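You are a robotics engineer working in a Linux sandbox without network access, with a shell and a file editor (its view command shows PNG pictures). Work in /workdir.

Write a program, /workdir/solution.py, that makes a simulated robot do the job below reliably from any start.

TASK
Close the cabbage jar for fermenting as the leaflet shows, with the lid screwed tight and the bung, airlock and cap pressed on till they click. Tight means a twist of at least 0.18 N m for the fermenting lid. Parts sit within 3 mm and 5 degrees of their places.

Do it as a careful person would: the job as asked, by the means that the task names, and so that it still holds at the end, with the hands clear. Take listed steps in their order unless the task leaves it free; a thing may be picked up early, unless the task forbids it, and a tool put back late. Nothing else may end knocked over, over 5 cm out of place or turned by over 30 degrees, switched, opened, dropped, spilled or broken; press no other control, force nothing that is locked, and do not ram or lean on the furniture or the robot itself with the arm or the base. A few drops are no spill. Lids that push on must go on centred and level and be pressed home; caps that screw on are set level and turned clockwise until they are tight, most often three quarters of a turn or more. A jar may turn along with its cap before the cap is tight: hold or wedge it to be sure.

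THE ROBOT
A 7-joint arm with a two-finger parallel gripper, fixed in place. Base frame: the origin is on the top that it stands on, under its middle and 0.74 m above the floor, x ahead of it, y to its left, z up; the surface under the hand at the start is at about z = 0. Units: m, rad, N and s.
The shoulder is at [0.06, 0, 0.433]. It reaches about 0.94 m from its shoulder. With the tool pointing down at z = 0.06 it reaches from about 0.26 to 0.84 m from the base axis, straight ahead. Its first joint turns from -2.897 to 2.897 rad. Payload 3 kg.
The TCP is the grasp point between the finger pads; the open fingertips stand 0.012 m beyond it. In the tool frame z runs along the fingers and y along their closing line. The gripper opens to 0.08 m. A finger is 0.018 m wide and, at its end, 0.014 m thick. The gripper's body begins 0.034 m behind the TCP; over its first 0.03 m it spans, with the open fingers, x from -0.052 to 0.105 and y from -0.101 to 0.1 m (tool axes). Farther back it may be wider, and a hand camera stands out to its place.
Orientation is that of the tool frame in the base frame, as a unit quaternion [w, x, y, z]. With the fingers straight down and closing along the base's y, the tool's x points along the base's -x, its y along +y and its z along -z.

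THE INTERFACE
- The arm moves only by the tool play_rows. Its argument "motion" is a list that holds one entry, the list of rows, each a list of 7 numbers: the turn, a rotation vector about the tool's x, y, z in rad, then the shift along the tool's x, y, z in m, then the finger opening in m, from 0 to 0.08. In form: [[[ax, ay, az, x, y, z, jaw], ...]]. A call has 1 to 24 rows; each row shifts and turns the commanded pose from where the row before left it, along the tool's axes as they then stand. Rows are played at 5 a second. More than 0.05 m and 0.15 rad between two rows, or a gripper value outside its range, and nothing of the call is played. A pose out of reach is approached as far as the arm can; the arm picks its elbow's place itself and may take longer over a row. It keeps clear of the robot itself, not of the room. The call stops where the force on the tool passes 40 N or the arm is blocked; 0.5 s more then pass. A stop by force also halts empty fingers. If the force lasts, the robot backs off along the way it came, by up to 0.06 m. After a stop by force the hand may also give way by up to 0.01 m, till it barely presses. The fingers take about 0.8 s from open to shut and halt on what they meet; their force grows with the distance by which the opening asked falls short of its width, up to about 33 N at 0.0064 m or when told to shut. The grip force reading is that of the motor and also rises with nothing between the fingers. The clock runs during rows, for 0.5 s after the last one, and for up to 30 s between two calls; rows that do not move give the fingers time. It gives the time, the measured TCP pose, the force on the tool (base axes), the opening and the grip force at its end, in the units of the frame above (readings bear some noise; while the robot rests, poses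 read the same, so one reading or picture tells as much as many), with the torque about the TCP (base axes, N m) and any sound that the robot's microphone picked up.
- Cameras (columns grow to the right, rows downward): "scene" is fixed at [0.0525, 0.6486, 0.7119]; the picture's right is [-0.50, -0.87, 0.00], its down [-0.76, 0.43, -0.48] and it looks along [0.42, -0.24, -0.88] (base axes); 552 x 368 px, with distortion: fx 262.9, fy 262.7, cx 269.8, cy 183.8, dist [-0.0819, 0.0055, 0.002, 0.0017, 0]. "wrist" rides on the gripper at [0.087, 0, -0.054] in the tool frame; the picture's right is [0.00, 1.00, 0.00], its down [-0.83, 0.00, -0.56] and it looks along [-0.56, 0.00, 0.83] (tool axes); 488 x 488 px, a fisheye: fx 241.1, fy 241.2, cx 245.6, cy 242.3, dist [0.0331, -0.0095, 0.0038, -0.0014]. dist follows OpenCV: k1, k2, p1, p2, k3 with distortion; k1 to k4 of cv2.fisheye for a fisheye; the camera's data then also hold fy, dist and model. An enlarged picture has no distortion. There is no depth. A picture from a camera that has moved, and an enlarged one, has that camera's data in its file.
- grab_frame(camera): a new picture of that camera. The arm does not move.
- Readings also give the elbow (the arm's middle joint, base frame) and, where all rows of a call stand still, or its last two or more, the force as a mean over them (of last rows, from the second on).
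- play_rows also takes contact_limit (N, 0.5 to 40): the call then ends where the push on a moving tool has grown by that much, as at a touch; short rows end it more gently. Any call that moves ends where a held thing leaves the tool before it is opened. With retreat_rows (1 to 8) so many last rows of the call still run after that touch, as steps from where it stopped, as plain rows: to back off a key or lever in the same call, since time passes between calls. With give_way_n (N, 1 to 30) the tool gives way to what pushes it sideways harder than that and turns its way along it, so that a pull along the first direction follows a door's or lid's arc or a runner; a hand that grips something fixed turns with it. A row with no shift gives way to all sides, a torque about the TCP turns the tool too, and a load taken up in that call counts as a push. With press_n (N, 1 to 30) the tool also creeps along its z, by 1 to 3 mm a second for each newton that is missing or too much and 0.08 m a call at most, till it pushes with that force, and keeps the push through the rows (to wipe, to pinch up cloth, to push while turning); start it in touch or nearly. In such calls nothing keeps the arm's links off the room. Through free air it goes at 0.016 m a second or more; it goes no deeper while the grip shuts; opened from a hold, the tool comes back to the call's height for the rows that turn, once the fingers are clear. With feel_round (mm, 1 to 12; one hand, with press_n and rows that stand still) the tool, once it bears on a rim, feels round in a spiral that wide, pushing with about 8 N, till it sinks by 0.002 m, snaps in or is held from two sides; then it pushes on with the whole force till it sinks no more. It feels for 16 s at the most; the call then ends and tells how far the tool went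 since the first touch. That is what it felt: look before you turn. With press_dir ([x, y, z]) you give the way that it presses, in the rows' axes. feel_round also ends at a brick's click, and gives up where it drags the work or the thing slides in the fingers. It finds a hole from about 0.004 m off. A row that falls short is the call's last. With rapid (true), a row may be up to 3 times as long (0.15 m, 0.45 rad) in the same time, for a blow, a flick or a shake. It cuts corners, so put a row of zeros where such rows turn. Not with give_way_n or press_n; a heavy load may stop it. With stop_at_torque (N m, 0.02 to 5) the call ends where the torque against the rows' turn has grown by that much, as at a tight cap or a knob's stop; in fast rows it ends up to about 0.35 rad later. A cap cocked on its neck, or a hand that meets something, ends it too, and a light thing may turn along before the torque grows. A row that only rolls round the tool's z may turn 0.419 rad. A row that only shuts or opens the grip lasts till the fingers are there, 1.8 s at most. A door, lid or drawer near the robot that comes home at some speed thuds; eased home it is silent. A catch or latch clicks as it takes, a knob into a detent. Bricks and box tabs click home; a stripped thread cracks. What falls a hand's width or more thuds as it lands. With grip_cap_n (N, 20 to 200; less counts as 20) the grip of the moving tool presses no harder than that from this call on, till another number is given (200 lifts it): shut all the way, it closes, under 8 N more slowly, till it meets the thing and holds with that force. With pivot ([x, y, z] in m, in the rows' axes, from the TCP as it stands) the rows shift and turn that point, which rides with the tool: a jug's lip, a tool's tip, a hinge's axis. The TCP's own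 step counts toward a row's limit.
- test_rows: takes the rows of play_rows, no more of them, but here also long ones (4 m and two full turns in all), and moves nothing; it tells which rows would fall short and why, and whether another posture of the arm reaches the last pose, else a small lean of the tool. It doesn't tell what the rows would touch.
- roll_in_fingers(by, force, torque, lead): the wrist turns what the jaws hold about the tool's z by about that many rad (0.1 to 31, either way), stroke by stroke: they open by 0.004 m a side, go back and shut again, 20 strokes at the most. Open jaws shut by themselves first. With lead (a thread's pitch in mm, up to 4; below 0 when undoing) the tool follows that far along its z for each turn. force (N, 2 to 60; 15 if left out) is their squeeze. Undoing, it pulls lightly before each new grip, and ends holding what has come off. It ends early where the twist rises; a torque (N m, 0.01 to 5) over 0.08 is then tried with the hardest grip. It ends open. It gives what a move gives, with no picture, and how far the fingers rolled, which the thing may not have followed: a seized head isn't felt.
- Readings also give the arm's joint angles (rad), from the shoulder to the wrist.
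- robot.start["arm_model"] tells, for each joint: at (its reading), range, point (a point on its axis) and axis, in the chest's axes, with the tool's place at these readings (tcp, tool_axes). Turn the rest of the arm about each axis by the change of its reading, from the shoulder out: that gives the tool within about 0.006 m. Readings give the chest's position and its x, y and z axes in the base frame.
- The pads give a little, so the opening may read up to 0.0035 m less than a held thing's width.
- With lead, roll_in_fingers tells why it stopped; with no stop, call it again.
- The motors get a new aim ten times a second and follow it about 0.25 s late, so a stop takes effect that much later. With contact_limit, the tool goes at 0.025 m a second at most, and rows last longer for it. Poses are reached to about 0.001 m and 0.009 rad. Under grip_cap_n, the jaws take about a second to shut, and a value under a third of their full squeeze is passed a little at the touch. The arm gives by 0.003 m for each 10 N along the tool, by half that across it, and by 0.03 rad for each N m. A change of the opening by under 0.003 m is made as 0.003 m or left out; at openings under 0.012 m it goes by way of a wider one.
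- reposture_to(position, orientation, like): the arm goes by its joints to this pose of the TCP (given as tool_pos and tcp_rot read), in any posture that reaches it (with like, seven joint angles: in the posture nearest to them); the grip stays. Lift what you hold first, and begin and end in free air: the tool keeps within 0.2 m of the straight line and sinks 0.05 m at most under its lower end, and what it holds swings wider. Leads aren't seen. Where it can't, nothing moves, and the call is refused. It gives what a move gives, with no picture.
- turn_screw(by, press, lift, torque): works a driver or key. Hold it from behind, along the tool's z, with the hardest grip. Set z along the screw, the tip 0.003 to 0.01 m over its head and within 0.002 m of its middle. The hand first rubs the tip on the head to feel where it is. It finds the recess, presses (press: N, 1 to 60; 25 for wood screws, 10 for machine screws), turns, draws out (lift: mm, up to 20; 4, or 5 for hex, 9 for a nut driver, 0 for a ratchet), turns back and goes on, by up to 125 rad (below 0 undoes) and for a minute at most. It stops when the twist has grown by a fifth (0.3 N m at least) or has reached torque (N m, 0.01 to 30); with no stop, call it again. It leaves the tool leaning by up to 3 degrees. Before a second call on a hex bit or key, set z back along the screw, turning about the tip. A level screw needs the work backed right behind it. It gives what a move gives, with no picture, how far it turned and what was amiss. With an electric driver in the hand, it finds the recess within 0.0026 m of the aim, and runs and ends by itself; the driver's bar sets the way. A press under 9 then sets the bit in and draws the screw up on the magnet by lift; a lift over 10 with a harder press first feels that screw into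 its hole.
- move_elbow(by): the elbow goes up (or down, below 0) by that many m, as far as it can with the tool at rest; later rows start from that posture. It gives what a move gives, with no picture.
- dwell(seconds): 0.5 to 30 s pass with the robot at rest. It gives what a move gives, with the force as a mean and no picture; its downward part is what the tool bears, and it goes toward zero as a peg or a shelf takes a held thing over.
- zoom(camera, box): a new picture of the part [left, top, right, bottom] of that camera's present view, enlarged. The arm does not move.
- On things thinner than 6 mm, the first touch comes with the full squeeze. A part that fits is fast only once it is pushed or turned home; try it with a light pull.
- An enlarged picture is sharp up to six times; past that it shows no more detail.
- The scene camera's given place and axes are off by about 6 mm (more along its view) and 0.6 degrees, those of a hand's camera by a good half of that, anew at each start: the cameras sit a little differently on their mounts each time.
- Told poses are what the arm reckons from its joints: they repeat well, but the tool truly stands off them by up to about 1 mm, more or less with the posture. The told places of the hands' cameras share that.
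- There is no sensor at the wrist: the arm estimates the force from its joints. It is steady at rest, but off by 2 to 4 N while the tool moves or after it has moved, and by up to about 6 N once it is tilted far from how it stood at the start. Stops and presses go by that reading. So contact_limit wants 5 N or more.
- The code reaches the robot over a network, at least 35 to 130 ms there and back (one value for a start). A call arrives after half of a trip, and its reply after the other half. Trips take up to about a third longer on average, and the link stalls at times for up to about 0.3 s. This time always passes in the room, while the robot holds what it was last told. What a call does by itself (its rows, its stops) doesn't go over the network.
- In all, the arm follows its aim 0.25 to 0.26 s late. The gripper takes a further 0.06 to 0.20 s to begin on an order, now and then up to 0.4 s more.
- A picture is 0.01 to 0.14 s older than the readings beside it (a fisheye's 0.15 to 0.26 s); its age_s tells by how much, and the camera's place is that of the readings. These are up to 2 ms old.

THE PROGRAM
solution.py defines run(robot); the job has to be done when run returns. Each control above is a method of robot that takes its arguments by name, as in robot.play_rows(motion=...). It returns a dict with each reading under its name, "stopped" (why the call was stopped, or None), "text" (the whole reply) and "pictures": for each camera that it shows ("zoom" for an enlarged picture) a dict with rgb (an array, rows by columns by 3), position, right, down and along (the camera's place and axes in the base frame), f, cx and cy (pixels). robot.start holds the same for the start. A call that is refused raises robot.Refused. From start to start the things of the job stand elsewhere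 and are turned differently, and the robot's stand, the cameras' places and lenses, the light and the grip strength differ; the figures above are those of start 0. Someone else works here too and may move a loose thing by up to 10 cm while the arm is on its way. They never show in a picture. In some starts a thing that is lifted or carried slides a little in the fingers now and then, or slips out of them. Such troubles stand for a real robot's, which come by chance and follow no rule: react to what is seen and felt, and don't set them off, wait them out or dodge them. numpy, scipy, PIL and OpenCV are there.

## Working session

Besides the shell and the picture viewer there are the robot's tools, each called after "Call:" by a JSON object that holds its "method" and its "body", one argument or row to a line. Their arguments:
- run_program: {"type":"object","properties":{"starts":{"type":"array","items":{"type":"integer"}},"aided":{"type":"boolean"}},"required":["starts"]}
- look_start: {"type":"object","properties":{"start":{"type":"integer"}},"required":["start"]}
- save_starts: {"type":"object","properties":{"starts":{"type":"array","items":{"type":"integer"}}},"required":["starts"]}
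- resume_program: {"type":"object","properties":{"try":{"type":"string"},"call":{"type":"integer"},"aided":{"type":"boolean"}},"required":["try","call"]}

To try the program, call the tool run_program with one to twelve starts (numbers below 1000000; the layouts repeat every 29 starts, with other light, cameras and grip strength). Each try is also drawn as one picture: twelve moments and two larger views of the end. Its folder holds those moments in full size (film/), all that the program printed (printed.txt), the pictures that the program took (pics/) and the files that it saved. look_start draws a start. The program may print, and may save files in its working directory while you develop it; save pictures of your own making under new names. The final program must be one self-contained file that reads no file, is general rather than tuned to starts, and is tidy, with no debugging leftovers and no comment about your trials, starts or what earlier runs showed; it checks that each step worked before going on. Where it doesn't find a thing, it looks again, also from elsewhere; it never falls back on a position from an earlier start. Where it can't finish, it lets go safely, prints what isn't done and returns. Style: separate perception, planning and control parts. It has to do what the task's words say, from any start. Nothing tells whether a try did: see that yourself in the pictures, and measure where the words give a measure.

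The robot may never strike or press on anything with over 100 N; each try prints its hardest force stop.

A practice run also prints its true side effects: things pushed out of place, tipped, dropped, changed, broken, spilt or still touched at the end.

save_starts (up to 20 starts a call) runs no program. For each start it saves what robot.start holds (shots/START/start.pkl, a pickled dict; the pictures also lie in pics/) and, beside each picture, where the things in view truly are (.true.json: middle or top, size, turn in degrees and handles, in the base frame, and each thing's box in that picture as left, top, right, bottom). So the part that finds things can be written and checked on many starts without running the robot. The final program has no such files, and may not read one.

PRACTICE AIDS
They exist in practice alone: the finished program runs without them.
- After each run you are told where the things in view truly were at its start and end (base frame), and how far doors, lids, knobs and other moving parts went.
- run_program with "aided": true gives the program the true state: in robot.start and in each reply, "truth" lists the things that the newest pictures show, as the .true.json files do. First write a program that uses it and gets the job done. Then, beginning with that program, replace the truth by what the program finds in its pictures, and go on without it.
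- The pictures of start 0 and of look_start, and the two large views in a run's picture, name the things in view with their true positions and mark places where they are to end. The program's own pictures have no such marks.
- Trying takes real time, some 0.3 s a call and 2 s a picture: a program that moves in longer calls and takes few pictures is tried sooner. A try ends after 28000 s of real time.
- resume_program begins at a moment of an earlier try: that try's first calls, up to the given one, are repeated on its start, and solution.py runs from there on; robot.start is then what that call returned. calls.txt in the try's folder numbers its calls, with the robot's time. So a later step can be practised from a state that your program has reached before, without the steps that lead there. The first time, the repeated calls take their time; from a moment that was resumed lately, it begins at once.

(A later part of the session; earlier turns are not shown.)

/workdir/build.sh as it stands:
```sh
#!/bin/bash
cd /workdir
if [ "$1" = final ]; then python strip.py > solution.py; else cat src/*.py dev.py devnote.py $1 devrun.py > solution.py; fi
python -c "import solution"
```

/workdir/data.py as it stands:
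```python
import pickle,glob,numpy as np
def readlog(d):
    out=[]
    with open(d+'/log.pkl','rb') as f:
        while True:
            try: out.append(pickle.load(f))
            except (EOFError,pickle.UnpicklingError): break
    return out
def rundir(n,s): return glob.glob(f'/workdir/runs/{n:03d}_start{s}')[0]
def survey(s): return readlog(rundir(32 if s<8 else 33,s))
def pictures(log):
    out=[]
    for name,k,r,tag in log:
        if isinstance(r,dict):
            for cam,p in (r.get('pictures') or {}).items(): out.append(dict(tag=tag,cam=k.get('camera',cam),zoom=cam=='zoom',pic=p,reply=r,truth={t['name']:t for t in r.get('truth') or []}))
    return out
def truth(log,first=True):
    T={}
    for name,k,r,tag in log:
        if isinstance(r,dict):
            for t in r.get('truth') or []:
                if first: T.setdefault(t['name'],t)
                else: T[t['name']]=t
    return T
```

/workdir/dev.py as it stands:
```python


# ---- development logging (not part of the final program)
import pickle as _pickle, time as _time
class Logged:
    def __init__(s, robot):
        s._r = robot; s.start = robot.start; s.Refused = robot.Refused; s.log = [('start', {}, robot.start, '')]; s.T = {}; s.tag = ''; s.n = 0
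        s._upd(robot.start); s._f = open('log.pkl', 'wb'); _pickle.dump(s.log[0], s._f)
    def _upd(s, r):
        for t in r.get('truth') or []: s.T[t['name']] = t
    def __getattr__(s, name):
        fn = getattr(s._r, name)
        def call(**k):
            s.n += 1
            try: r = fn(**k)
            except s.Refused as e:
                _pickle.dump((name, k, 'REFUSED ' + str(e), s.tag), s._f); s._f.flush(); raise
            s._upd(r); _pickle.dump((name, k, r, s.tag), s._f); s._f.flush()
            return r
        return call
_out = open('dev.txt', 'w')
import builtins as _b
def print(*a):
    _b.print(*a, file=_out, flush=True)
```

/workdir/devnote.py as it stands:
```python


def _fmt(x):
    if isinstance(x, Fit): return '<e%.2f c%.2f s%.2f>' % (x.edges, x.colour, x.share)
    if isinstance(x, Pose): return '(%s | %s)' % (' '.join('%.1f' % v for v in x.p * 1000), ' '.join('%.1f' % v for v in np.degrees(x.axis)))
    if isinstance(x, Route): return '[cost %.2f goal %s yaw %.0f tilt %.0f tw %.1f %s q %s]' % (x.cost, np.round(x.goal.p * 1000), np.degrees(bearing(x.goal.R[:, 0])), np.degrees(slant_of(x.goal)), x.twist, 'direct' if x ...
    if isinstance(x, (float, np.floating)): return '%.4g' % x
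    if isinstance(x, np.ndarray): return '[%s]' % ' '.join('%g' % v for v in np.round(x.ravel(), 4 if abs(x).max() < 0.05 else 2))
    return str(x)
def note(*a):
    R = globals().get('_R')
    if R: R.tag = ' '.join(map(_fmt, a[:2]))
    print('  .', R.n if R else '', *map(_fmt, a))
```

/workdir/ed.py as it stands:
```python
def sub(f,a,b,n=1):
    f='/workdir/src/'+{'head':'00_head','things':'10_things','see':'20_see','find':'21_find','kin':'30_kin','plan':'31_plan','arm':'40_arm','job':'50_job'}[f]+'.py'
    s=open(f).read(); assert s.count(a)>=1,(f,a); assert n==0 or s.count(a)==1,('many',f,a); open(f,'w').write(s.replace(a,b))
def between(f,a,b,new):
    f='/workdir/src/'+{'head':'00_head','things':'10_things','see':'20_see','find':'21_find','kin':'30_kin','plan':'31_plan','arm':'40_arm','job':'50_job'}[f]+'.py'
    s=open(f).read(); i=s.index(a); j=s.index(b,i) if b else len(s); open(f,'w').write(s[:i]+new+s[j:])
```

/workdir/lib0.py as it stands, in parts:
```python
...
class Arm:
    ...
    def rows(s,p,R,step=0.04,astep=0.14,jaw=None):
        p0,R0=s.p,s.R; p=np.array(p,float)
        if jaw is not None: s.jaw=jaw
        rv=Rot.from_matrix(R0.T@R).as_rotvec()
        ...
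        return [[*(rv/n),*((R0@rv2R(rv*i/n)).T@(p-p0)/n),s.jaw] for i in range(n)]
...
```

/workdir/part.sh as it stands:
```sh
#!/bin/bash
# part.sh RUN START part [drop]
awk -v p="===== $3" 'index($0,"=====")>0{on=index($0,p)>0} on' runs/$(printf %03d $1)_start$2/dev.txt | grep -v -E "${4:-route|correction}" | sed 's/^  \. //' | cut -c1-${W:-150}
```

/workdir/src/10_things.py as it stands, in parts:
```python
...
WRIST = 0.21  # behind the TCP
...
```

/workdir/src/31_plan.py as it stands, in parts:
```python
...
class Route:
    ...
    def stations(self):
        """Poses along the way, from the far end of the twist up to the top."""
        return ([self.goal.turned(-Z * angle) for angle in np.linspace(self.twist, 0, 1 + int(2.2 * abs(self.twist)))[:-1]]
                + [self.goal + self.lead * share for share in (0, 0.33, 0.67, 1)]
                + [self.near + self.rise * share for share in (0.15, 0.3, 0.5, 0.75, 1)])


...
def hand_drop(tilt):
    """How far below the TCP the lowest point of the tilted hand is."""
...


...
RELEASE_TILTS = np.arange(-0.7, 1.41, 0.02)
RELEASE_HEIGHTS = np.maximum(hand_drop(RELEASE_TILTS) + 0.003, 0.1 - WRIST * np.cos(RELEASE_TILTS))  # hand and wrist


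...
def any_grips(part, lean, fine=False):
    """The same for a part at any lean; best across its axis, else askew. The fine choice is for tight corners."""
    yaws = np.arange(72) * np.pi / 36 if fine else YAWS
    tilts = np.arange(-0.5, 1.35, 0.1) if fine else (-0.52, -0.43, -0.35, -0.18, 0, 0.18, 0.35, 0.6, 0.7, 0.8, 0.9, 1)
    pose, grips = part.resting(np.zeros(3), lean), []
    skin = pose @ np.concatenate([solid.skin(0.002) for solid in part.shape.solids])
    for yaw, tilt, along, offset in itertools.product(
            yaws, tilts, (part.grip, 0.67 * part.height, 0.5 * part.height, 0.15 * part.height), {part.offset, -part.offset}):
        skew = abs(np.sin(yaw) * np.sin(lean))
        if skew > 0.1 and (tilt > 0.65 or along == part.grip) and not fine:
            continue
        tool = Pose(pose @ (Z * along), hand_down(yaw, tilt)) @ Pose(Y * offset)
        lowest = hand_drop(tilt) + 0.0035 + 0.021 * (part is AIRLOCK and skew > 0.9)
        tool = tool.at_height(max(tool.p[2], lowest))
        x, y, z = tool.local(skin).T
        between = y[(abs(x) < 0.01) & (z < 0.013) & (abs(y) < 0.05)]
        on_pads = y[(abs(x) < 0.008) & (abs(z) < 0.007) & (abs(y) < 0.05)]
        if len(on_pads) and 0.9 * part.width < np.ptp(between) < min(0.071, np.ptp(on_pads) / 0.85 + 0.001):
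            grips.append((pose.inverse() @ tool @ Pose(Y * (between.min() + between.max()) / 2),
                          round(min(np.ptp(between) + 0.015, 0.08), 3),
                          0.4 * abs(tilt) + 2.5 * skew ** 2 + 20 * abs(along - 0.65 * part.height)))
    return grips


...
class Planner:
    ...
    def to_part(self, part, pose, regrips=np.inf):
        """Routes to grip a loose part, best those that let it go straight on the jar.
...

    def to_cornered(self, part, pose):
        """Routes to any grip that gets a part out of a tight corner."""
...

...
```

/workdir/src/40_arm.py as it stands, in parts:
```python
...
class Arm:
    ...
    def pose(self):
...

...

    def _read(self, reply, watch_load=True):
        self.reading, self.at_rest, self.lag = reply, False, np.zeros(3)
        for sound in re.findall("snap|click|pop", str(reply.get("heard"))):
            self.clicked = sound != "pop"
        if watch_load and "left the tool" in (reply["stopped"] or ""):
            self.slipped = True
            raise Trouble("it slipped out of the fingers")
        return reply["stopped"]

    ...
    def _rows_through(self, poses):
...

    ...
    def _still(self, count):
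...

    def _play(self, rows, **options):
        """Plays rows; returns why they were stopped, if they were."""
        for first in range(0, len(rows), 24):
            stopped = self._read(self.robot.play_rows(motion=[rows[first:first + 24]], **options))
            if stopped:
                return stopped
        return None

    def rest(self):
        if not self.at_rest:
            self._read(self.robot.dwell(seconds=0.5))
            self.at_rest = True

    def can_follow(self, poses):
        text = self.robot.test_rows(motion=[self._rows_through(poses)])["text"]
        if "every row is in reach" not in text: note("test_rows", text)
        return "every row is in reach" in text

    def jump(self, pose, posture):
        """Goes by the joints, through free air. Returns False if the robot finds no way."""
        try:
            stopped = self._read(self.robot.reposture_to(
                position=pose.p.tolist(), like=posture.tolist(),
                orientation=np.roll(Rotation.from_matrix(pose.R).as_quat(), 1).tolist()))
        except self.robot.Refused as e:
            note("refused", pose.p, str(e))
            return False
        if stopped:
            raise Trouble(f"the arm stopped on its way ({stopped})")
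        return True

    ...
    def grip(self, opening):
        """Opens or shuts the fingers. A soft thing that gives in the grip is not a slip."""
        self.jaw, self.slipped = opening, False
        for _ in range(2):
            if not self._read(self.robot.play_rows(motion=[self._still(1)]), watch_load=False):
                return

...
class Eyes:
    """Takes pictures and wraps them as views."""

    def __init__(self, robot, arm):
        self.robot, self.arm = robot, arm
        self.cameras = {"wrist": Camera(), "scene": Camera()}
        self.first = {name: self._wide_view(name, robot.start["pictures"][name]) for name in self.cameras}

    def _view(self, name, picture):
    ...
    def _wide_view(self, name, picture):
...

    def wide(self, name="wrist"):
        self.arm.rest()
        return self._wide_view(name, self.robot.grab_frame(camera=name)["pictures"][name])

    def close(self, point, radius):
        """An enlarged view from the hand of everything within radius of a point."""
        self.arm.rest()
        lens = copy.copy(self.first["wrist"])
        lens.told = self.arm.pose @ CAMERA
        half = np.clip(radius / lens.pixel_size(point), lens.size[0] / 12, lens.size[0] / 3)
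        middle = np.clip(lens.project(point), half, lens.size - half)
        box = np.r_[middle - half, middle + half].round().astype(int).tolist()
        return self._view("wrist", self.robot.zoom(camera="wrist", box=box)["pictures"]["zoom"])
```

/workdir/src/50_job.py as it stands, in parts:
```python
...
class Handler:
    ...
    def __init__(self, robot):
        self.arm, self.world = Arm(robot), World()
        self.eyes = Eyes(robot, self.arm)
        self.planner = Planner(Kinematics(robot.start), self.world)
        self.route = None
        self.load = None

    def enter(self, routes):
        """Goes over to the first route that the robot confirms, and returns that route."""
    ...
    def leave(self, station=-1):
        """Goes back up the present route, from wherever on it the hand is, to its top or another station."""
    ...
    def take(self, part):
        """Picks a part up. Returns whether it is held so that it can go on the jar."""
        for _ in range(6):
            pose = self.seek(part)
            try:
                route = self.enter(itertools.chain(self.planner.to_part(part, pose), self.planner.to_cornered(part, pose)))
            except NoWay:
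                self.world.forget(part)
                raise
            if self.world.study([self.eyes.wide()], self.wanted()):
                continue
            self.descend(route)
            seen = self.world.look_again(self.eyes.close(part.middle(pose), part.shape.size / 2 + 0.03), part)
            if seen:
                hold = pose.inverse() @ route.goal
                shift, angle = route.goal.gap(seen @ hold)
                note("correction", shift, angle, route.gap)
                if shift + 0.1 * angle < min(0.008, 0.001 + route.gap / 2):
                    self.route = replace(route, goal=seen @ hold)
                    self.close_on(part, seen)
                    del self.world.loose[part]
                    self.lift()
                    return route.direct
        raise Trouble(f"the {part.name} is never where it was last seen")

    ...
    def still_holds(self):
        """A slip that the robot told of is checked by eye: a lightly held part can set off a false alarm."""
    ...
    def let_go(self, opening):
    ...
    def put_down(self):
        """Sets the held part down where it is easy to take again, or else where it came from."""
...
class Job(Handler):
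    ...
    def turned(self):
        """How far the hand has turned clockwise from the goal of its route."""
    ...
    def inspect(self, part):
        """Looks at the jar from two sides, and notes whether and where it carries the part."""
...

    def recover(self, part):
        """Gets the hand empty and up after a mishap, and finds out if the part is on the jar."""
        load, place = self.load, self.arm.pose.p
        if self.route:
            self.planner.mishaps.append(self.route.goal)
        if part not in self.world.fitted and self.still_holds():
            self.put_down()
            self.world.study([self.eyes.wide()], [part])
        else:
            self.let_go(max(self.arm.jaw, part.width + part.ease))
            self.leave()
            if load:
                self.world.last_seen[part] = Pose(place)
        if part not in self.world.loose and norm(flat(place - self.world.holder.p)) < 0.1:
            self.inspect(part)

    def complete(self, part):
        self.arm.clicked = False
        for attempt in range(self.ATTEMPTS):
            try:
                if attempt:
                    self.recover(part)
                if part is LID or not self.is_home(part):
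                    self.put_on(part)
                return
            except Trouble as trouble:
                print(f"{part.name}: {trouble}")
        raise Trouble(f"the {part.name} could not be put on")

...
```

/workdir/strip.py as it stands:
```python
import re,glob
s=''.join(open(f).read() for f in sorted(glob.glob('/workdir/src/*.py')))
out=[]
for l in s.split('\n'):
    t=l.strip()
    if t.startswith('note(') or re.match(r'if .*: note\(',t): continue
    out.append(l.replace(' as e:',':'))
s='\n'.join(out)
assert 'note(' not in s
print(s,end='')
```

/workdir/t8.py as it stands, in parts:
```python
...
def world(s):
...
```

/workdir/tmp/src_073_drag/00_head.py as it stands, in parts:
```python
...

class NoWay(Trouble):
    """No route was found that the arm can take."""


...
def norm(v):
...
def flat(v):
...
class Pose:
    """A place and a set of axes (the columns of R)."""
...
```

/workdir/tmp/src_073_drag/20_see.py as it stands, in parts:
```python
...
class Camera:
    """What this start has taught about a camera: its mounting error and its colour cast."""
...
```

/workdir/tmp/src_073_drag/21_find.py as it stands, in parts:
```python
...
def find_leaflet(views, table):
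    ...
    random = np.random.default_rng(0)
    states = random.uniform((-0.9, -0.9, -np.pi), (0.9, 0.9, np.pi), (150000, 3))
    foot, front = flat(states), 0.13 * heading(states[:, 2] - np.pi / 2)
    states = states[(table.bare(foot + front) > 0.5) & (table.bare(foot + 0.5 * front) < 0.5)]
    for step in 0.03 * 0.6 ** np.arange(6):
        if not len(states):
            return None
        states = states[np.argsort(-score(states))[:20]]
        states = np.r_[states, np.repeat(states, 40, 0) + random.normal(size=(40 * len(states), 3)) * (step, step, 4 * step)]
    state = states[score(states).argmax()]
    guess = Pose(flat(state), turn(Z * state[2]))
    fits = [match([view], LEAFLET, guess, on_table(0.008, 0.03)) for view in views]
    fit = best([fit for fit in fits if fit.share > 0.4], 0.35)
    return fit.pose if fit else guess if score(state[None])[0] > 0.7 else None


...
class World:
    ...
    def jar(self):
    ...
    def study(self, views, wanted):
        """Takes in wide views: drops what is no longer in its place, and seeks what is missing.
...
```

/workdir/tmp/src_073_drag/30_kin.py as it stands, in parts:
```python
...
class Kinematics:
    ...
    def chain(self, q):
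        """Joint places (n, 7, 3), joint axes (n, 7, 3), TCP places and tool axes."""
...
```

```bash
cd /workdir && python - <<'E'
from ed import *
sub('find',"""        states = np.r_[states, np.repeat(states, 40, 0) + random.normal(size=(40 * len(states), 3)) * (step, step, 4 * step)]
""","""        jitter = random.normal(size=(40 * len(states), 3)) * (step, step, 4 * step)
        states = np.r_[states, np.repeat(states, 40, 0) + jitter]
""")
sub('plan',"""        return ([self.goal.turned(-Z * angle) for angle in np.linspace(self.twist, 0, 1 + int(2.2 * abs(self.twist)))[:-1]]
""","""        angles = np.linspace(self.twist, 0, 1 + int(2.2 * abs(self.twist)))[:-1]
        return ([self.goal.turned(-Z * angle) for angle in angles]
""")
sub('plan',"""    for yaw, tilt, along, offset in itertools.product(
            yaws, tilts, (part.grip, 0.67 * part.height, 0.5 * part.height, 0.15 * part.height), {part.offset, -part.offset}):
""","""    heights = (part.grip, 0.67 * part.height, 0.5 * part.height, 0.15 * part.height)
    for yaw, tilt, along, offset in itertools.product(yaws, tilts, heights, {part.offset, -part.offset}):
""")
sub('job',"""            try:
                route = self.enter(itertools.chain(self.planner.to_part(part, pose), self.planner.to_cornered(part, pose)))
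""","""            routes = itertools.chain(self.planner.to_part(part, pose), self.planner.to_cornered(part, pose))
            try:
                route = self.enter(routes)
""")
sub('plan',"""RELEASE_HEIGHTS = np.maximum(hand_drop(RELEASE_TILTS) + 0.003, 0.1 - WRIST * np.cos(RELEASE_TILTS))  # hand and wrist
""","""# The lowest heights of the TCP at which both hand and wrist stay off the table.
RELEASE_HEIGHTS = np.maximum(hand_drop(RELEASE_TILTS) + 0.003, 0.1 - WRIST * np.cos(RELEASE_TILTS))
""")
E
cat devrun.py; ./build.sh && ls runs | tail -3
```

```text
import io as _io
_KEEP = {k: v for k, v in list(globals().items()) if isinstance(v, (Part, Shape))}
_KEEP.update({'STAND%d' % i: s for i, s in enumerate(STAND)})
def _dump(job, path):
    ids = {id(v): k for k, v in _KEEP.items()}; ids[id(job.arm.robot)] = 'robot'
    class P(_pickle.Pickler):
        def persistent_id(s, o):
            if isinstance(o, type) and o.__module__ == __name__: return 'class:' + o.__name__
            return ids.get(id(o))
    for v in job.eyes.first.values(): v.cache = {}
    with open(path, 'wb') as f: P(f).dump(job)
    r = job.arm.reading; _pickle.dump((r['time'], r['tool_pos'], r['joint angles']), open(path + '.meta', 'wb'))
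def _load(path, robot):
    class U(_pickle.Unpickler):
        def persistent_load(s, k): return robot if k == 'robot' else globals()[k[6:]] if k.startswith('class:') else _KEEP[k]
    job = U(open(path, 'rb')).load(); job.arm.at_rest = False
    return job
if 'Job' in globals():
    _complete = Job.complete
    def _c(job, part):
        _dump(job, 'ckpt_%s.pkl' % part.name.split()[-1]); return _complete(job, part)
    Job.complete = _c
_run = run
def run(robot):
    import traceback, time
    robot = Logged(robot)
    globals()['_R'] = robot
    t0 = time.process_time()
    try: _run(robot)
    except Exception:
        print(traceback.format_exc()); _b.print('CRASH', traceback.format_exc()[-600:])
    note('cpu', time.process_time() - t0)
    _b.print(*[l.strip()[:110] for l in open('dev.txt') if not l.startswith('  .')][-6:], sep='\n')
072_start68
072_start69
073_start68
```

Call:
{"method": "run_program", "body": {
  "starts": [70,71,72,87,88,89],
  "aided": true
}}

```text
start 70: the program ran to its end; ended at 706 s after 429 calls; force stops 0; side effects: none; picture: runs/074_start70/film.png
truly, at the start (base frame, m): follower disc middle [0.436, 0.427, 0.025], turned 2.0 degrees; stoneware weight middle [0.676, 0.572, 0.02], turned -5.0 degrees; rim seal middle [0.694, 0.406, 0.006], turned -48.0 degrees; airlock bell middle [0.233, -0.124, 0.016], turned 81.0 degrees; fermenting lid middle [0.568, 0.301, 0.021], turned -117.0 degrees; rubber bung middle [0.307, 0.314, 0.011], turned 123.0 degrees; airlock middle [0.398, -0.05, 0.017], turned 146.0 degrees; airlock cap middle [0.275, 0.187, 0.008], turned 8.0 degrees; cabbage jar middle [0.435, 0.216, 0.079], turned -135.0 degrees
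truly, at the end (base frame, m): follower disc middle [0.435, 0.216, 0.119], turned -95.0 degrees; stoneware weight middle [0.434, 0.216, 0.119], turned 5.0 degrees; airlock bell middle [0.435, 0.217, 0.217], turned 138.0 degrees; fermenting lid middle [0.435, 0.216, 0.151], turned 81.0 degrees; rubber bung middle [0.435, 0.216, 0.173], turned 167.0 degrees; airlock middle [0.435, 0.216, 0.206], turned 47.0 degrees; airlock cap middle [0.434, 0.216, 0.243], turned -52.0 degrees; cabbage jar middle [0.435, 0.216, 0.079], turned -140.0 degrees; leaflet middle [0.664, 0.108, 0.133], turned -134.0 degrees
The jar is closed.

start 71: the program ran to its end; ended at 638 s after 397 calls; force stops 0; side effects: none; picture: runs/074_start71/film.png
truly, at the start (base frame, m): follower disc middle [0.487, -0.353, 0.025], turned -88.0 degrees; stoneware weight middle [0.778, -0.138, 0.02], turned -135.0 degrees; rim seal middle [0.526, -0.121, 0.006], turned 115.0 degrees; airlock bell middle [0.191, -0.236, 0.016], turned 126.0 degrees; fermenting lid middle [0.65, -0.352, 0.021], turned 87.0 degrees; rubber bung middle [0.126, -0.364, 0.011], turned -21.0 degrees; airlock middle [0.181, -0.357, 0.017], turned -150.0 degrees; airlock cap middle [-0.069, -0.36, 0.008], turned 46.0 degrees; cabbage jar middle [0.36, -0.255, 0.079], turned -180.0 degrees; leaflet middle [0.346, -0.537, 0.133], turned 175.0 degrees
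truly, at the end (base frame, m): airlock bell middle [0.361, -0.255, 0.217], turned 36.0 degrees; fermenting lid middle [0.36, -0.255, 0.151], turned 62.0 degrees; rubber bung middle [0.36, -0.255, 0.173], turned -31.0 degrees; airlock middle [0.36, -0.255, 0.206], turned -61.0 degrees; airlock cap middle [0.36, -0.256, 0.243], turned -134.0 degrees; cabbage jar middle [0.36, -0.255, 0.079], turned 176.0 degrees; leaflet middle [0.346, -0.537, 0.133], turned 175.0 degrees
bung: it slipped out of the fingers
The jar is closed.

start 72: the program ran to its end; ended at 642 s after 393 calls; force stops 0; side effects: none; picture: runs/074_start72/film.png
truly, at the start (base frame, m): follower disc middle [0.551, 0.291, 0.025], turned 1.0 degrees; stoneware weight middle [0.474, 0.394, 0.02], turned -110.0 degrees; rim seal middle [0.623, 0.544, 0.006], turned 17.0 degrees; airlock bell middle [0.415, 0.047, 0.016], turned 68.0 degrees; fermenting lid middle [0.686, 0.198, 0.021], turned 36.0 degrees; rubber bung middle [0.405, 0.194, 0.011], turned 90.0 degrees; airlock middle [0.262, 0.031, 0.017], turned 57.0 degrees; airlock cap middle [0.375, -0.122, 0.008], turned -101.0 degrees; drying block middle [0.262, -0.078, 0.011], turned -135.0 degrees; cabbage jar middle [0.506, 0.145, 0.079], turned -135.0 degrees; leaflet middle [0.738, -0.023, 0.133], turned -142.0 degrees; kraut spoon middle [0.488, -0.403, 0.008], turned -123.0 degrees; green cabbage middle [0.332, -0.502, 0.068], turned -135.0 degrees
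truly, at the end (base frame, m): stoneware weight middle [0.506, 0.144, 0.119], turned 36.0 degrees; airlock bell middle [0.508, 0.145, 0.218], turned -141.0 degrees; fermenting lid middle [0.506, 0.145, 0.151], turned 69.0 degrees; rubber bung middle [0.506, 0.145, 0.174], turned -112.0 degrees; airlock middle [0.507, 0.146, 0.207], turned 25.0 degrees; airlock cap middle [0.508, 0.146, 0.243], turned -41.0 degrees; cabbage jar middle [0.506, 0.145, 0.079], turned -140.0 degrees; leaflet middle [0.738, -0.023, 0.133], turned -142.0 degrees
The jar is closed.

start 87: the program ran to its end; ended at 743 s after 448 calls; force stops 0; side effects: none; picture: runs/074_start87/film.png
truly, at the start (base frame, m): follower disc middle [0.067, 0.604, 0.025], turned 113.0 degrees; stoneware weight middle [0.248, 0.79, 0.02], turned -61.0 degrees; rim seal middle [0.034, 0.787, 0.006], turned 141.0 degrees; airlock bell middle [0.279, 0.345, 0.016], turned 39.0 degrees; fermenting lid middle [0.027, 0.479, 0.021], turned 175.0 degrees; rubber bung middle [0.198, 0.327, 0.011], turned 63.0 degrees; airlock middle [0.394, 0.377, 0.017], turned 112.0 degrees; airlock cap middle [0.408, 0.252, 0.008], turned -145.0 degrees; cabbage jar middle [0.255, 0.46, 0.079], turned -90.0 degrees
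truly, at the end (base frame, m): airlock bell middle [0.255, 0.46, 0.217], turned 149.0 degrees; fermenting lid middle [0.255, 0.46, 0.151], turned 54.0 degrees; rubber bung middle [0.255, 0.46, 0.173], turned 49.0 degrees; airlock middle [0.255, 0.46, 0.206], turned -95.0 degrees; airlock cap middle [0.255, 0.46, 0.242], turned -10.0 degrees; cabbage jar middle [0.255, 0.46, 0.079], turned -95.0 degrees; leaflet middle [0.588, 0.507, 0.133], turned -86.0 degrees
rim seal: it slipped out of the fingers
lid: it slipped out of the fingers
The jar is closed.

start 88: the program ran to its end; ended at 716 s after 445 calls; force stops 0; side effects: none; picture: runs/074_start88/film.png
truly, at the start (base frame, m): follower disc middle [0.574, 0.28, 0.025], turned 26.0 degrees; stoneware weight middle [0.655, 0.339, 0.02], turned -40.0 degrees; rim seal middle [0.563, 0.649, 0.006], turned 128.0 degrees; airlock bell middle [0.184, 0.086, 0.016], turned -177.0 degrees; fermenting lid middle [0.281, 0.399, 0.021], turned -9.0 degrees; rubber bung middle [0.323, 0.112, 0.011], turned -111.0 degrees; airlock middle [0.37, 0.134, 0.017], turned -107.0 degrees; airlock cap middle [0.38, 0.015, 0.008], turned 13.0 degrees; cabbage jar middle [0.435, 0.216, 0.079], turned -135.0 degrees
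truly, at the end (base frame, m): follower disc middle [0.435, 0.216, 0.119], turned -105.0 degrees; stoneware weight middle [0.435, 0.215, 0.119], turned 79.0 degrees; airlock bell middle [0.436, 0.217, 0.217], turned 123.0 degrees; fermenting lid middle [0.435, 0.216, 0.151], turned -111.0 degrees; rubber bung middle [0.435, 0.216, 0.173], turned -28.0 degrees; airlock middle [0.435, 0.216, 0.206], turned 76.0 degrees; airlock cap middle [0.436, 0.216, 0.243], turned 73.0 degrees; cabbage jar middle [0.435, 0.216, 0.079], turned -140.0 degrees; leaflet middle [0.708, 0.081, 0.133], turned -145.0 degrees
airlock: it slipped out of the fingers
The jar is closed.

start 89: the program ran to its end; ended at 715 s after 434 calls; force stops 0; side effects: none; picture: runs/074_start89/film.png
truly, at the start (base frame, m): follower disc middle [0.267, 0.198, 0.025], turned 116.0 degrees; stoneware weight middle [0.461, 0.13, 0.02], turned 91.0 degrees; rim seal middle [0.508, 0.396, 0.006], turned 141.0 degrees; airlock bell middle [0.236, 0.061, 0.016], turned 141.0 degrees; fermenting lid middle [0.684, 0.139, 0.021], turned 58.0 degrees; rubber bung middle [0.404, -0.094, 0.011], turned -161.0 degrees; airlock middle [0.449, -0.117, 0.017], turned 62.0 degrees; airlock cap middle [0.239, -0.223, 0.008], turned -160.0 degrees; cabbage jar middle [0.364, 0.004, 0.079], turned -135.0 degrees
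truly, at the end (base frame, m): stoneware weight middle [0.364, 0.003, 0.119], turned 57.0 degrees; airlock bell middle [0.367, 0.004, 0.217], turned 141.0 degrees; fermenting lid middle [0.364, 0.004, 0.151], turned 91.0 degrees; rubber bung middle [0.364, 0.004, 0.173], turned -90.0 degrees; airlock middle [0.365, 0.004, 0.206], turned 20.0 degrees; airlock cap middle [0.365, 0.004, 0.243], turned -100.0 degrees; cabbage jar middle [0.364, 0.004, 0.079], turned -140.0 degrees; leaflet middle [0.65, -0.168, 0.133], turned -130.0 degrees
The jar is closed.
```

```bash
cd /workdir && cat dev.py | head -80; cat tr2.py; ls runs/074_start89; W=200 ./part.sh 74 89 bell | tail -30
```

```text
# ---- development logging (not part of the final program)
import pickle as _pickle, time as _time
class Logged:
    def __init__(s, robot):
        s._r = robot; s.start = robot.start; s.Refused = robot.Refused; s.log = [('start', {}, robot.start, '')]; s.T = {}; s.tag = ''; s.n = 0
        s._upd(robot.start); s._f = open('log.pkl', 'wb'); _pickle.dump(s.log[0], s._f)
    def _upd(s, r):
        for t in r.get('truth') or []: s.T[t['name']] = t
    def __getattr__(s, name):
        fn = getattr(s._r, name)
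        def call(**k):
            s.n += 1
            try: r = fn(**k)
            except s.Refused as e:
                _pickle.dump((name, k, 'REFUSED ' + str(e), s.tag), s._f); s._f.flush(); raise
            s._upd(r); _pickle.dump((name, k, r, s.tag), s._f); s._f.flush()
            return r
        return call
_out = open('dev.txt', 'w')
import builtins as _b
def print(*a):
    _b.print(*a, file=_out, flush=True)
# tr2.py RUN START lo-hi names... : truth per call
import sys,numpy as np
from data import *
log=readlog(rundir(int(sys.argv[1]),sys.argv[2])); lo,hi=map(int,sys.argv[3].split('-'))
for i,(n,k,r,tag) in enumerate(log):
    if lo<=i<=hi and isinstance(r,dict) and r.get('truth') and 'tool_pos' in r:
        T={t['name'].split()[-1]:t for t in r['truth']}
        from scipy.spatial.transform import Rotation
        R=Rotation.from_quat(np.roll(r['tcp_rot'],-1)).as_matrix()
        print(i,n[:4],k.get('press_n',''),'z%.1f yaw%.0f o%.1f'%(r['tool_pos'][2]*1000,np.degrees(np.arctan2(R[1,0],R[0,0])),r['opening']*1000),*['%s %s y%.0f t%s'%(nm,[int(round(x*1000)) for x in T[nm]['centre']],T[nm]['yaw'],T[nm]['tilt']) for nm in sys.argv[4:] if nm in T],r.get('heard') or '')
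calls.txt
ckpt_airlock.pkl
ckpt_airlock.pkl.meta
ckpt_bell.pkl
ckpt_bell.pkl.meta
ckpt_bung.pkl
ckpt_bung.pkl.meta
ckpt_cap.pkl
ckpt_cap.pkl.meta
ckpt_disc.pkl
ckpt_disc.pkl.meta
ckpt_lid.pkl
ckpt_lid.pkl.meta
ckpt_seal.pkl
ckpt_seal.pkl.meta
ckpt_weight.pkl
ckpt_weight.pkl.meta
dev.txt
film
film.png
log.pkl
pics
printed.txt
solution.py
359 ===== bell
368 close look bell <e0.93 c0.97 s1.00> 0.0<e0.93 c0.97 s1.00> 3.1<e0.71 c0.84 s1.00>
372 gripped bell 0.0217 22.6 [0.0002 0.0001 -0.0003]
381 in hand bell <e0.84 c0.73 s0.80> shift [0.07 0.2 -0.45] turn [0.11 -0.28 0.03]
385 at mouth [0.16 0.14 22.08] 0.008038
386 lowered [0.76 0.24 0.48] [0.3, -1.4, -0.4] False
395 on jar bell <e0.70 c0.26 s1.00> (1.4 0.0 0.2 | 0.6 0.4 57.3)
395 on jar, wider bell <e0.70 c0.26 s1.00> (1.4 0.0 0.2 | 0.6 0.4 57.3)
```

View /workdir/runs/074_start89/film.png

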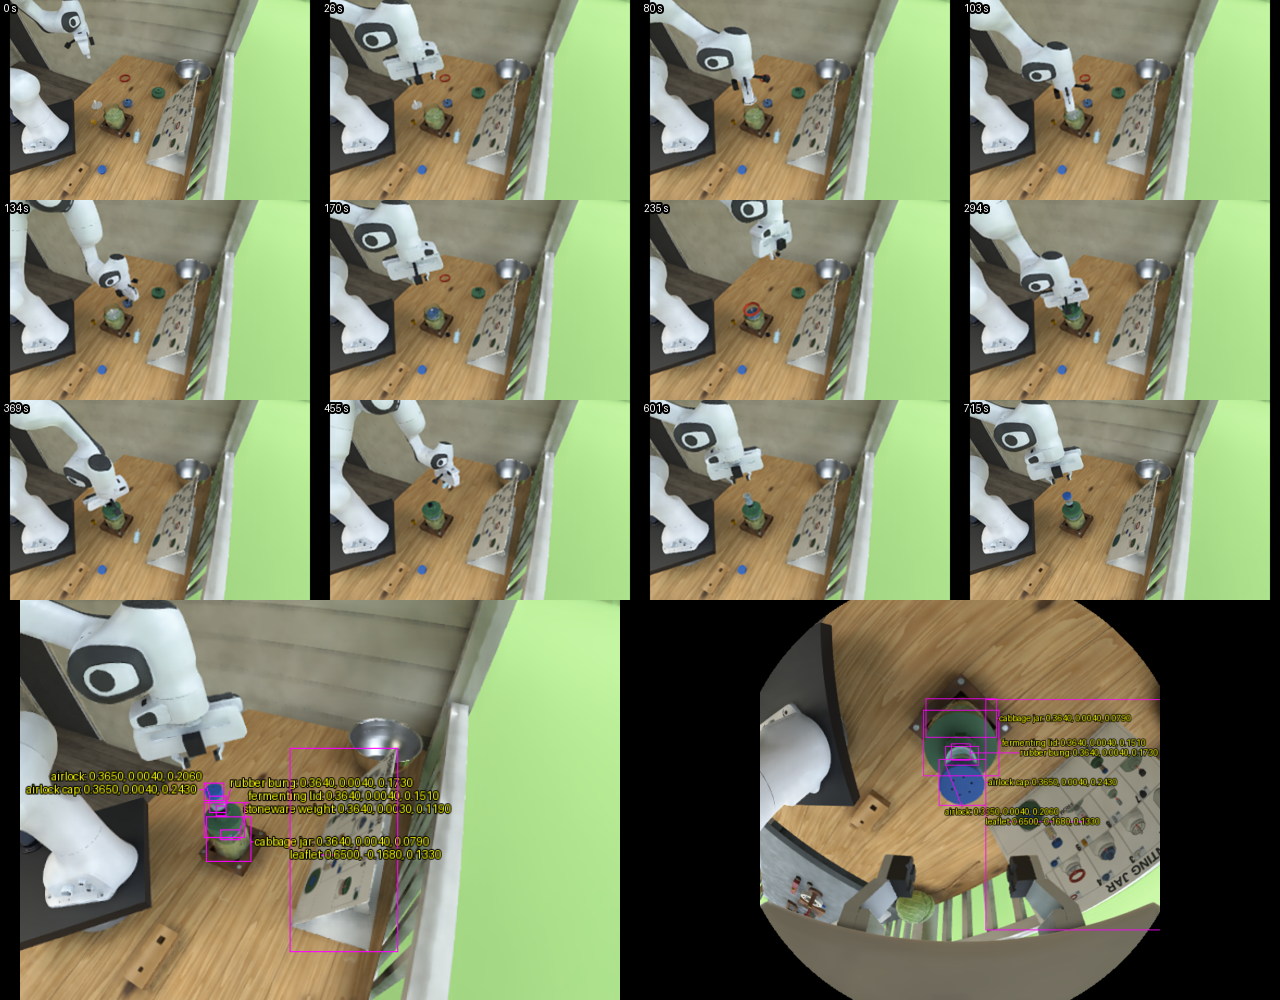

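```bash
cd /workdir && cat > t63.py <<'E'
import sys,glob,numpy as np
from data import *
for run in sys.argv[1:]:
  for d in sorted(glob.glob('runs/%03d_start*'%int(run))):
    log=readlog(d); T={}
    for n,k,r,tag in log:
        if isinstance(r,dict):
            for t in r.get('truth') or []: T[t['name'].split()[-1]]=t
    if 'jar' not in T: continue
    j=np.array(T['jar']['centre'])
    print(d[5:], *['%s %s t%s'%(nm[:4],np.round((np.array(T[nm]['centre'])-j*(1,1,0))*1000).astype(int).tolist(),T[nm].get('tilt')) for nm in ('disc','weight','seal','lid','bung','airlock','bell','cap') if nm in T])
E
python t63.py 72 74 | sed 's/, /,/g'
```

```text
072_start61 disc [0,-2,119] t0 weig [0,-2,119] t0 seal [1,1,146] t0 lid [0,0,151] t0 bung [0,0,173] t0 airl [1,0,206] t0 bell [1,0,217] t0 cap [1,0,243] t0
072_start63 disc [-1,0,119] t0 weig [-2,0,119] t0 seal [-1,1,146] t0 lid [0,0,151] t0 bung [-1,0,173] t1 airl [-1,0,206] t1 bell [-1,-2,217] t1 cap [-1,0,243] t1
072_start64 disc [-1,0,119] t0 weig [-1,1,119] t0 seal [-1,0,146] t0 lid [0,0,151] t0 bung [0,0,173] t1 airl [0,0,206] t1 bell [1,-1,217] t1 cap [0,-1,243] t1
072_start65 disc [1,0,119] t0 weig [2,0,119] t0 seal [0,0,146] t0 lid [0,0,151] t0 bung [0,0,173] t1 airl [0,0,207] t1 bell [1,1,218] t1 cap [1,1,243] t1
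072_start66 disc [0,-1,119] t0 weig [0,0,119] t0 seal [-1,0,146] t0 lid [0,0,151] t0 bung [0,0,173] t1 airl [0,0,206] t1 bell [0,-1,217] t1 cap [0,0,243] t1
072_start67 disc [1,-1,119] t0 weig [0,-1,119] t0 seal [1,1,146] t0 lid [0,0,151] t0 bung [0,0,173] t0 airl [0,0,206] t0 bell [0,1,217] t0 cap [0,0,243] t0
072_start68 disc [1,2,119] t0 weig [1,1,119] t0 seal [0,0,146] t0 lid [0,0,151] t0 bung [0,0,174] t1 airl [1,0,207] t1 bell [1,1,218] t1 cap [1,1,243] t1
072_start69 disc [0,-1,119] t0 weig [-1,-1,119] t0 seal [0,1,146] t0 lid [0,0,151] t0 bung [0,0,173] t0 airl [0,0,207] t0 bell [-1,0,218] t0 cap [1,0,243] t0
074_start70 disc [0,0,119] t0 weig [-1,0,119] t0 seal [1,-1,146] t0 lid [0,0,151] t0 bung [0,0,173] t0 airl [0,0,206] t0 bell [0,1,217] t0 cap [-1,0,243] t0
074_start71 disc [0,0,119] t0 weig [1,0,119] t0 seal [1,0,146] t0 lid [0,0,151] t0 bung [0,0,173] t1 airl [0,0,206] t1 bell [1,0,217] t1 cap [0,-1,243] t1
074_start72 disc [1,0,119] t0 weig [0,-1,119] t0 seal [0,0,146] t0 lid [0,0,151] t0 bung [0,0,174] t2 airl [1,1,207] t2 bell [2,0,218] t2 cap [2,1,243] t2
074_start87 disc [0,1,119] t0 weig [1,0,119] t0 seal [0,-1,146] t0 lid [0,0,151] t0 bung [0,0,173] t0 airl [0,0,206] t0 bell [0,0,217] t0 cap [0,0,242] t0
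074_start88 disc [0,0,119] t0 weig [0,-1,119] t0 seal [0,0,146] t0 lid [0,0,151] t0 bung [0,0,173] t1 airl [0,0,206] t1 bell [1,1,217] t1 cap [1,0,243] t1
074_start89 disc [0,0,119] t0 weig [0,-1,119] t0 seal [0,-1,146] t0 lid [0,0,151] t0 bung [0,0,173] t1 airl [1,0,206] t1 bell [3,0,217] t1 cap [1,0,243] t1
```

```bash
cd /workdir && python - <<'E'
from ed import *
sub('head','''class NoWay(Trouble):
    """No route was found that the arm can take."""''','''class NoWay(Trouble):
    """No route was found that the arm can take, or the robot refused a call."""''')
sub('arm','''    def _read(self, reply, watch_load=True):''','''    def call(self, name, **arguments):
        try:
            return getattr(self.robot, name)(**arguments)
        except self.robot.Refused as refusal:
            note("refused", name, str(refusal))
            raise NoWay(f"the robot refused {name} ({refusal})") from None

    def _read(self, reply, watch_load=True):''')
sub('arm','self._read(self.robot.play_rows(motion=[rows[first:first + 24]], **options))','self._read(self.call("play_rows", motion=[rows[first:first + 24]], **options))')
sub('arm','self._read(self.robot.dwell(seconds=0.5))','self._read(self.call("dwell", seconds=0.5))')
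sub('arm','''        text = self.robot.test_rows(motion=[self._rows_through(poses)])["text"]
        if "every row is in reach" not in text: note("test_rows", text)
        return "every row is in reach" in text
''','''        return "every row is in reach" in self.call("test_rows", motion=[self._rows_through(poses)])["text"]
''')
sub('arm','''        try:
            stopped = self._read(self.robot.reposture_to(
                position=pose.p.tolist(), like=posture.tolist(),
                orientation=np.roll(Rotation.from_matrix(pose.R).as_quat(), 1).tolist()))
        except self.robot.Refused as e:
            note("refused", pose.p, str(e))
            return False
''','''        quaternion = np.roll(Rotation.from_matrix(pose.R).as_quat(), 1)
        try:
            stopped = self._read(self.call(
                "reposture_to", position=pose.p.tolist(), orientation=quaternion.tolist(), like=posture.tolist()))
        except NoWay:
            return False
''')
sub('arm','self._read(self.robot.play_rows(motion=[self._still(1)]), watch_load=False)','self._read(self.call("play_rows", motion=[self._still(1)]), watch_load=False)')
sub('arm','''    def __init__(self, robot, arm):
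        self.robot, self.arm = robot, arm
        self.cameras = {"wrist": Camera(), "scene": Camera()}
        self.first = {name: self._wide_view(name, robot.start["pictures"][name]) for name in self.cameras}
''','''    def __init__(self, arm):
        self.arm = arm
        self.cameras = {"wrist": Camera(), "scene": Camera()}
        self.first = {name: self._wide_view(name, arm.reading["pictures"][name]) for name in self.cameras}
''')
sub('arm','''    def wide(self, name="wrist"):
        self.arm.rest()
        return self._wide_view(name, self.robot.grab_frame(camera=name)["pictures"][name])
''','''    def wide(self):
        """The whole view from the hand."""
        self.arm.rest()
        return self._wide_view("wrist", self.arm.call("grab_frame", camera="wrist")["pictures"]["wrist"])
''')
sub('arm','self.robot.zoom(camera="wrist", box=box)','self.arm.call("zoom", camera="wrist", box=box)')
sub('job','Eyes(robot, self.arm)','Eyes(self.arm)')
between('job','    def recover(self, part):','    def complete(self, part):','''    def clear_hand(self, part):
        """Gets the hand empty and up after a mishap."""
        if part not in self.world.fitted and self.still_holds():
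            self.put_down()
            self.world.study([self.eyes.wide()], [part])
        else:
            if self.load:
                self.world.last_seen[part] = Pose(self.arm.pose.p)
            self.let_go(max(self.arm.jaw, part.width + part.ease))
            self.leave()

    def recover(self, part):
        """Notes where a mishap came, clears the hand, and finds out if the part is on the jar."""
        at_jar = norm(flat(self.arm.pose.p - self.world.holder.p)) < 0.1
        if self.route:
            self.planner.mishaps.append(self.route.goal)
        self.clear_hand(part)
        if at_jar and part not in self.world.loose:
            self.inspect(part)

''')
sub('job','''                self.recover(part)
                return
            except Trouble as trouble:
                print(f"While letting go''','''                self.clear_hand(part)
                return
            except Trouble as trouble:
                print(f"While letting go''')
E
grep -n "wide(" src/*.py | grep -v "wide()" ; sed -n '/def is_home/,$p' src/50_job.py; cat ed.py
```

```text
src/40_arm.py:170:    def wide(self):
    def is_home(self, part):
        return part in self.world.fitted and (self.arm.clicked if part in SNAP_FITS else self.world.seated(part))

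    def clear_hand(self, part):
        """Gets the hand empty and up after a mishap."""
        if part not in self.world.fitted and self.still_holds():
            self.put_down()
            self.world.study([self.eyes.wide()], [part])
        else:
            if self.load:
                self.world.last_seen[part] = Pose(self.arm.pose.p)
            self.let_go(max(self.arm.jaw, part.width + part.ease))
            self.leave()

    def recover(self, part):
        """Notes where a mishap came, clears the hand, and finds out if the part is on the jar."""
        at_jar = norm(flat(self.arm.pose.p - self.world.holder.p)) < 0.1
        if self.route:
            self.planner.mishaps.append(self.route.goal)
        self.clear_hand(part)
        if at_jar and part not in self.world.loose:
            self.inspect(part)

    def complete(self, part):
        self.arm.clicked = False
        for attempt in range(self.ATTEMPTS):
            try:
                if attempt:
                    self.recover(part)
                if part is LID or not self.is_home(part):
                    self.put_on(part)
                return
            except Trouble as trouble:
                print(f"{part.name}: {trouble}")
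        raise Trouble(f"the {part.name} could not be put on")

    def give_up(self, part):
        """Leaves the hand empty and clear of everything, as far as that can be done."""
        for _ in range(2):
            try:
                self.clear_hand(part)
                return
            except Trouble as trouble:
                print(f"While letting go: {trouble}")


def run(robot):
    job, todo = Job(robot), list(PARTS)
    try:
        job.survey()
        while todo:
            note("=====", todo[0].name)
            job.complete(todo[0])
            todo.pop(0)
        print("The jar is closed.")
    except Trouble as trouble:
        print(f"Stopped: {trouble}. Not done: {', '.join(part.name for part in todo)}.")
        job.give_up(todo[0])
def sub(f,a,b,n=1):
    f='/workdir/src/'+{'head':'00_head','things':'10_things','see':'20_see','find':'21_find','kin':'30_kin','plan':'31_plan','arm':'40_arm','job':'50_job'}[f]+'.py'
    s=open(f).read(); assert s.count(a)>=1,(f,a); assert n==0 or s.count(a)==1,('many',f,a); open(f,'w').write(s.replace(a,b))
def between(f,a,b,new):
    f='/workdir/src/'+{'head':'00_head','things':'10_things','see':'20_see','find':'21_find','kin':'30_kin','plan':'31_plan','arm':'40_arm','job':'50_job'}[f]+'.py'
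    s=open(f).read(); i=s.index(a); j=s.index(b,i) if b else len(s); open(f,'w').write(s[:i]+new+s[j:])
```

```bash
cd /workdir && ./build.sh final && awk 'length>120' solution.py | wc -l && grep -n "note\|_fmt\|truth\|open(" solution.py; rm -rf tmp/src_075; cp -r src tmp/src_075; cp solution.py tmp/solution_075.py
```

```text
0
2077:        """Looks at the jar from two sides, and notes whether and where it carries the part."""
```

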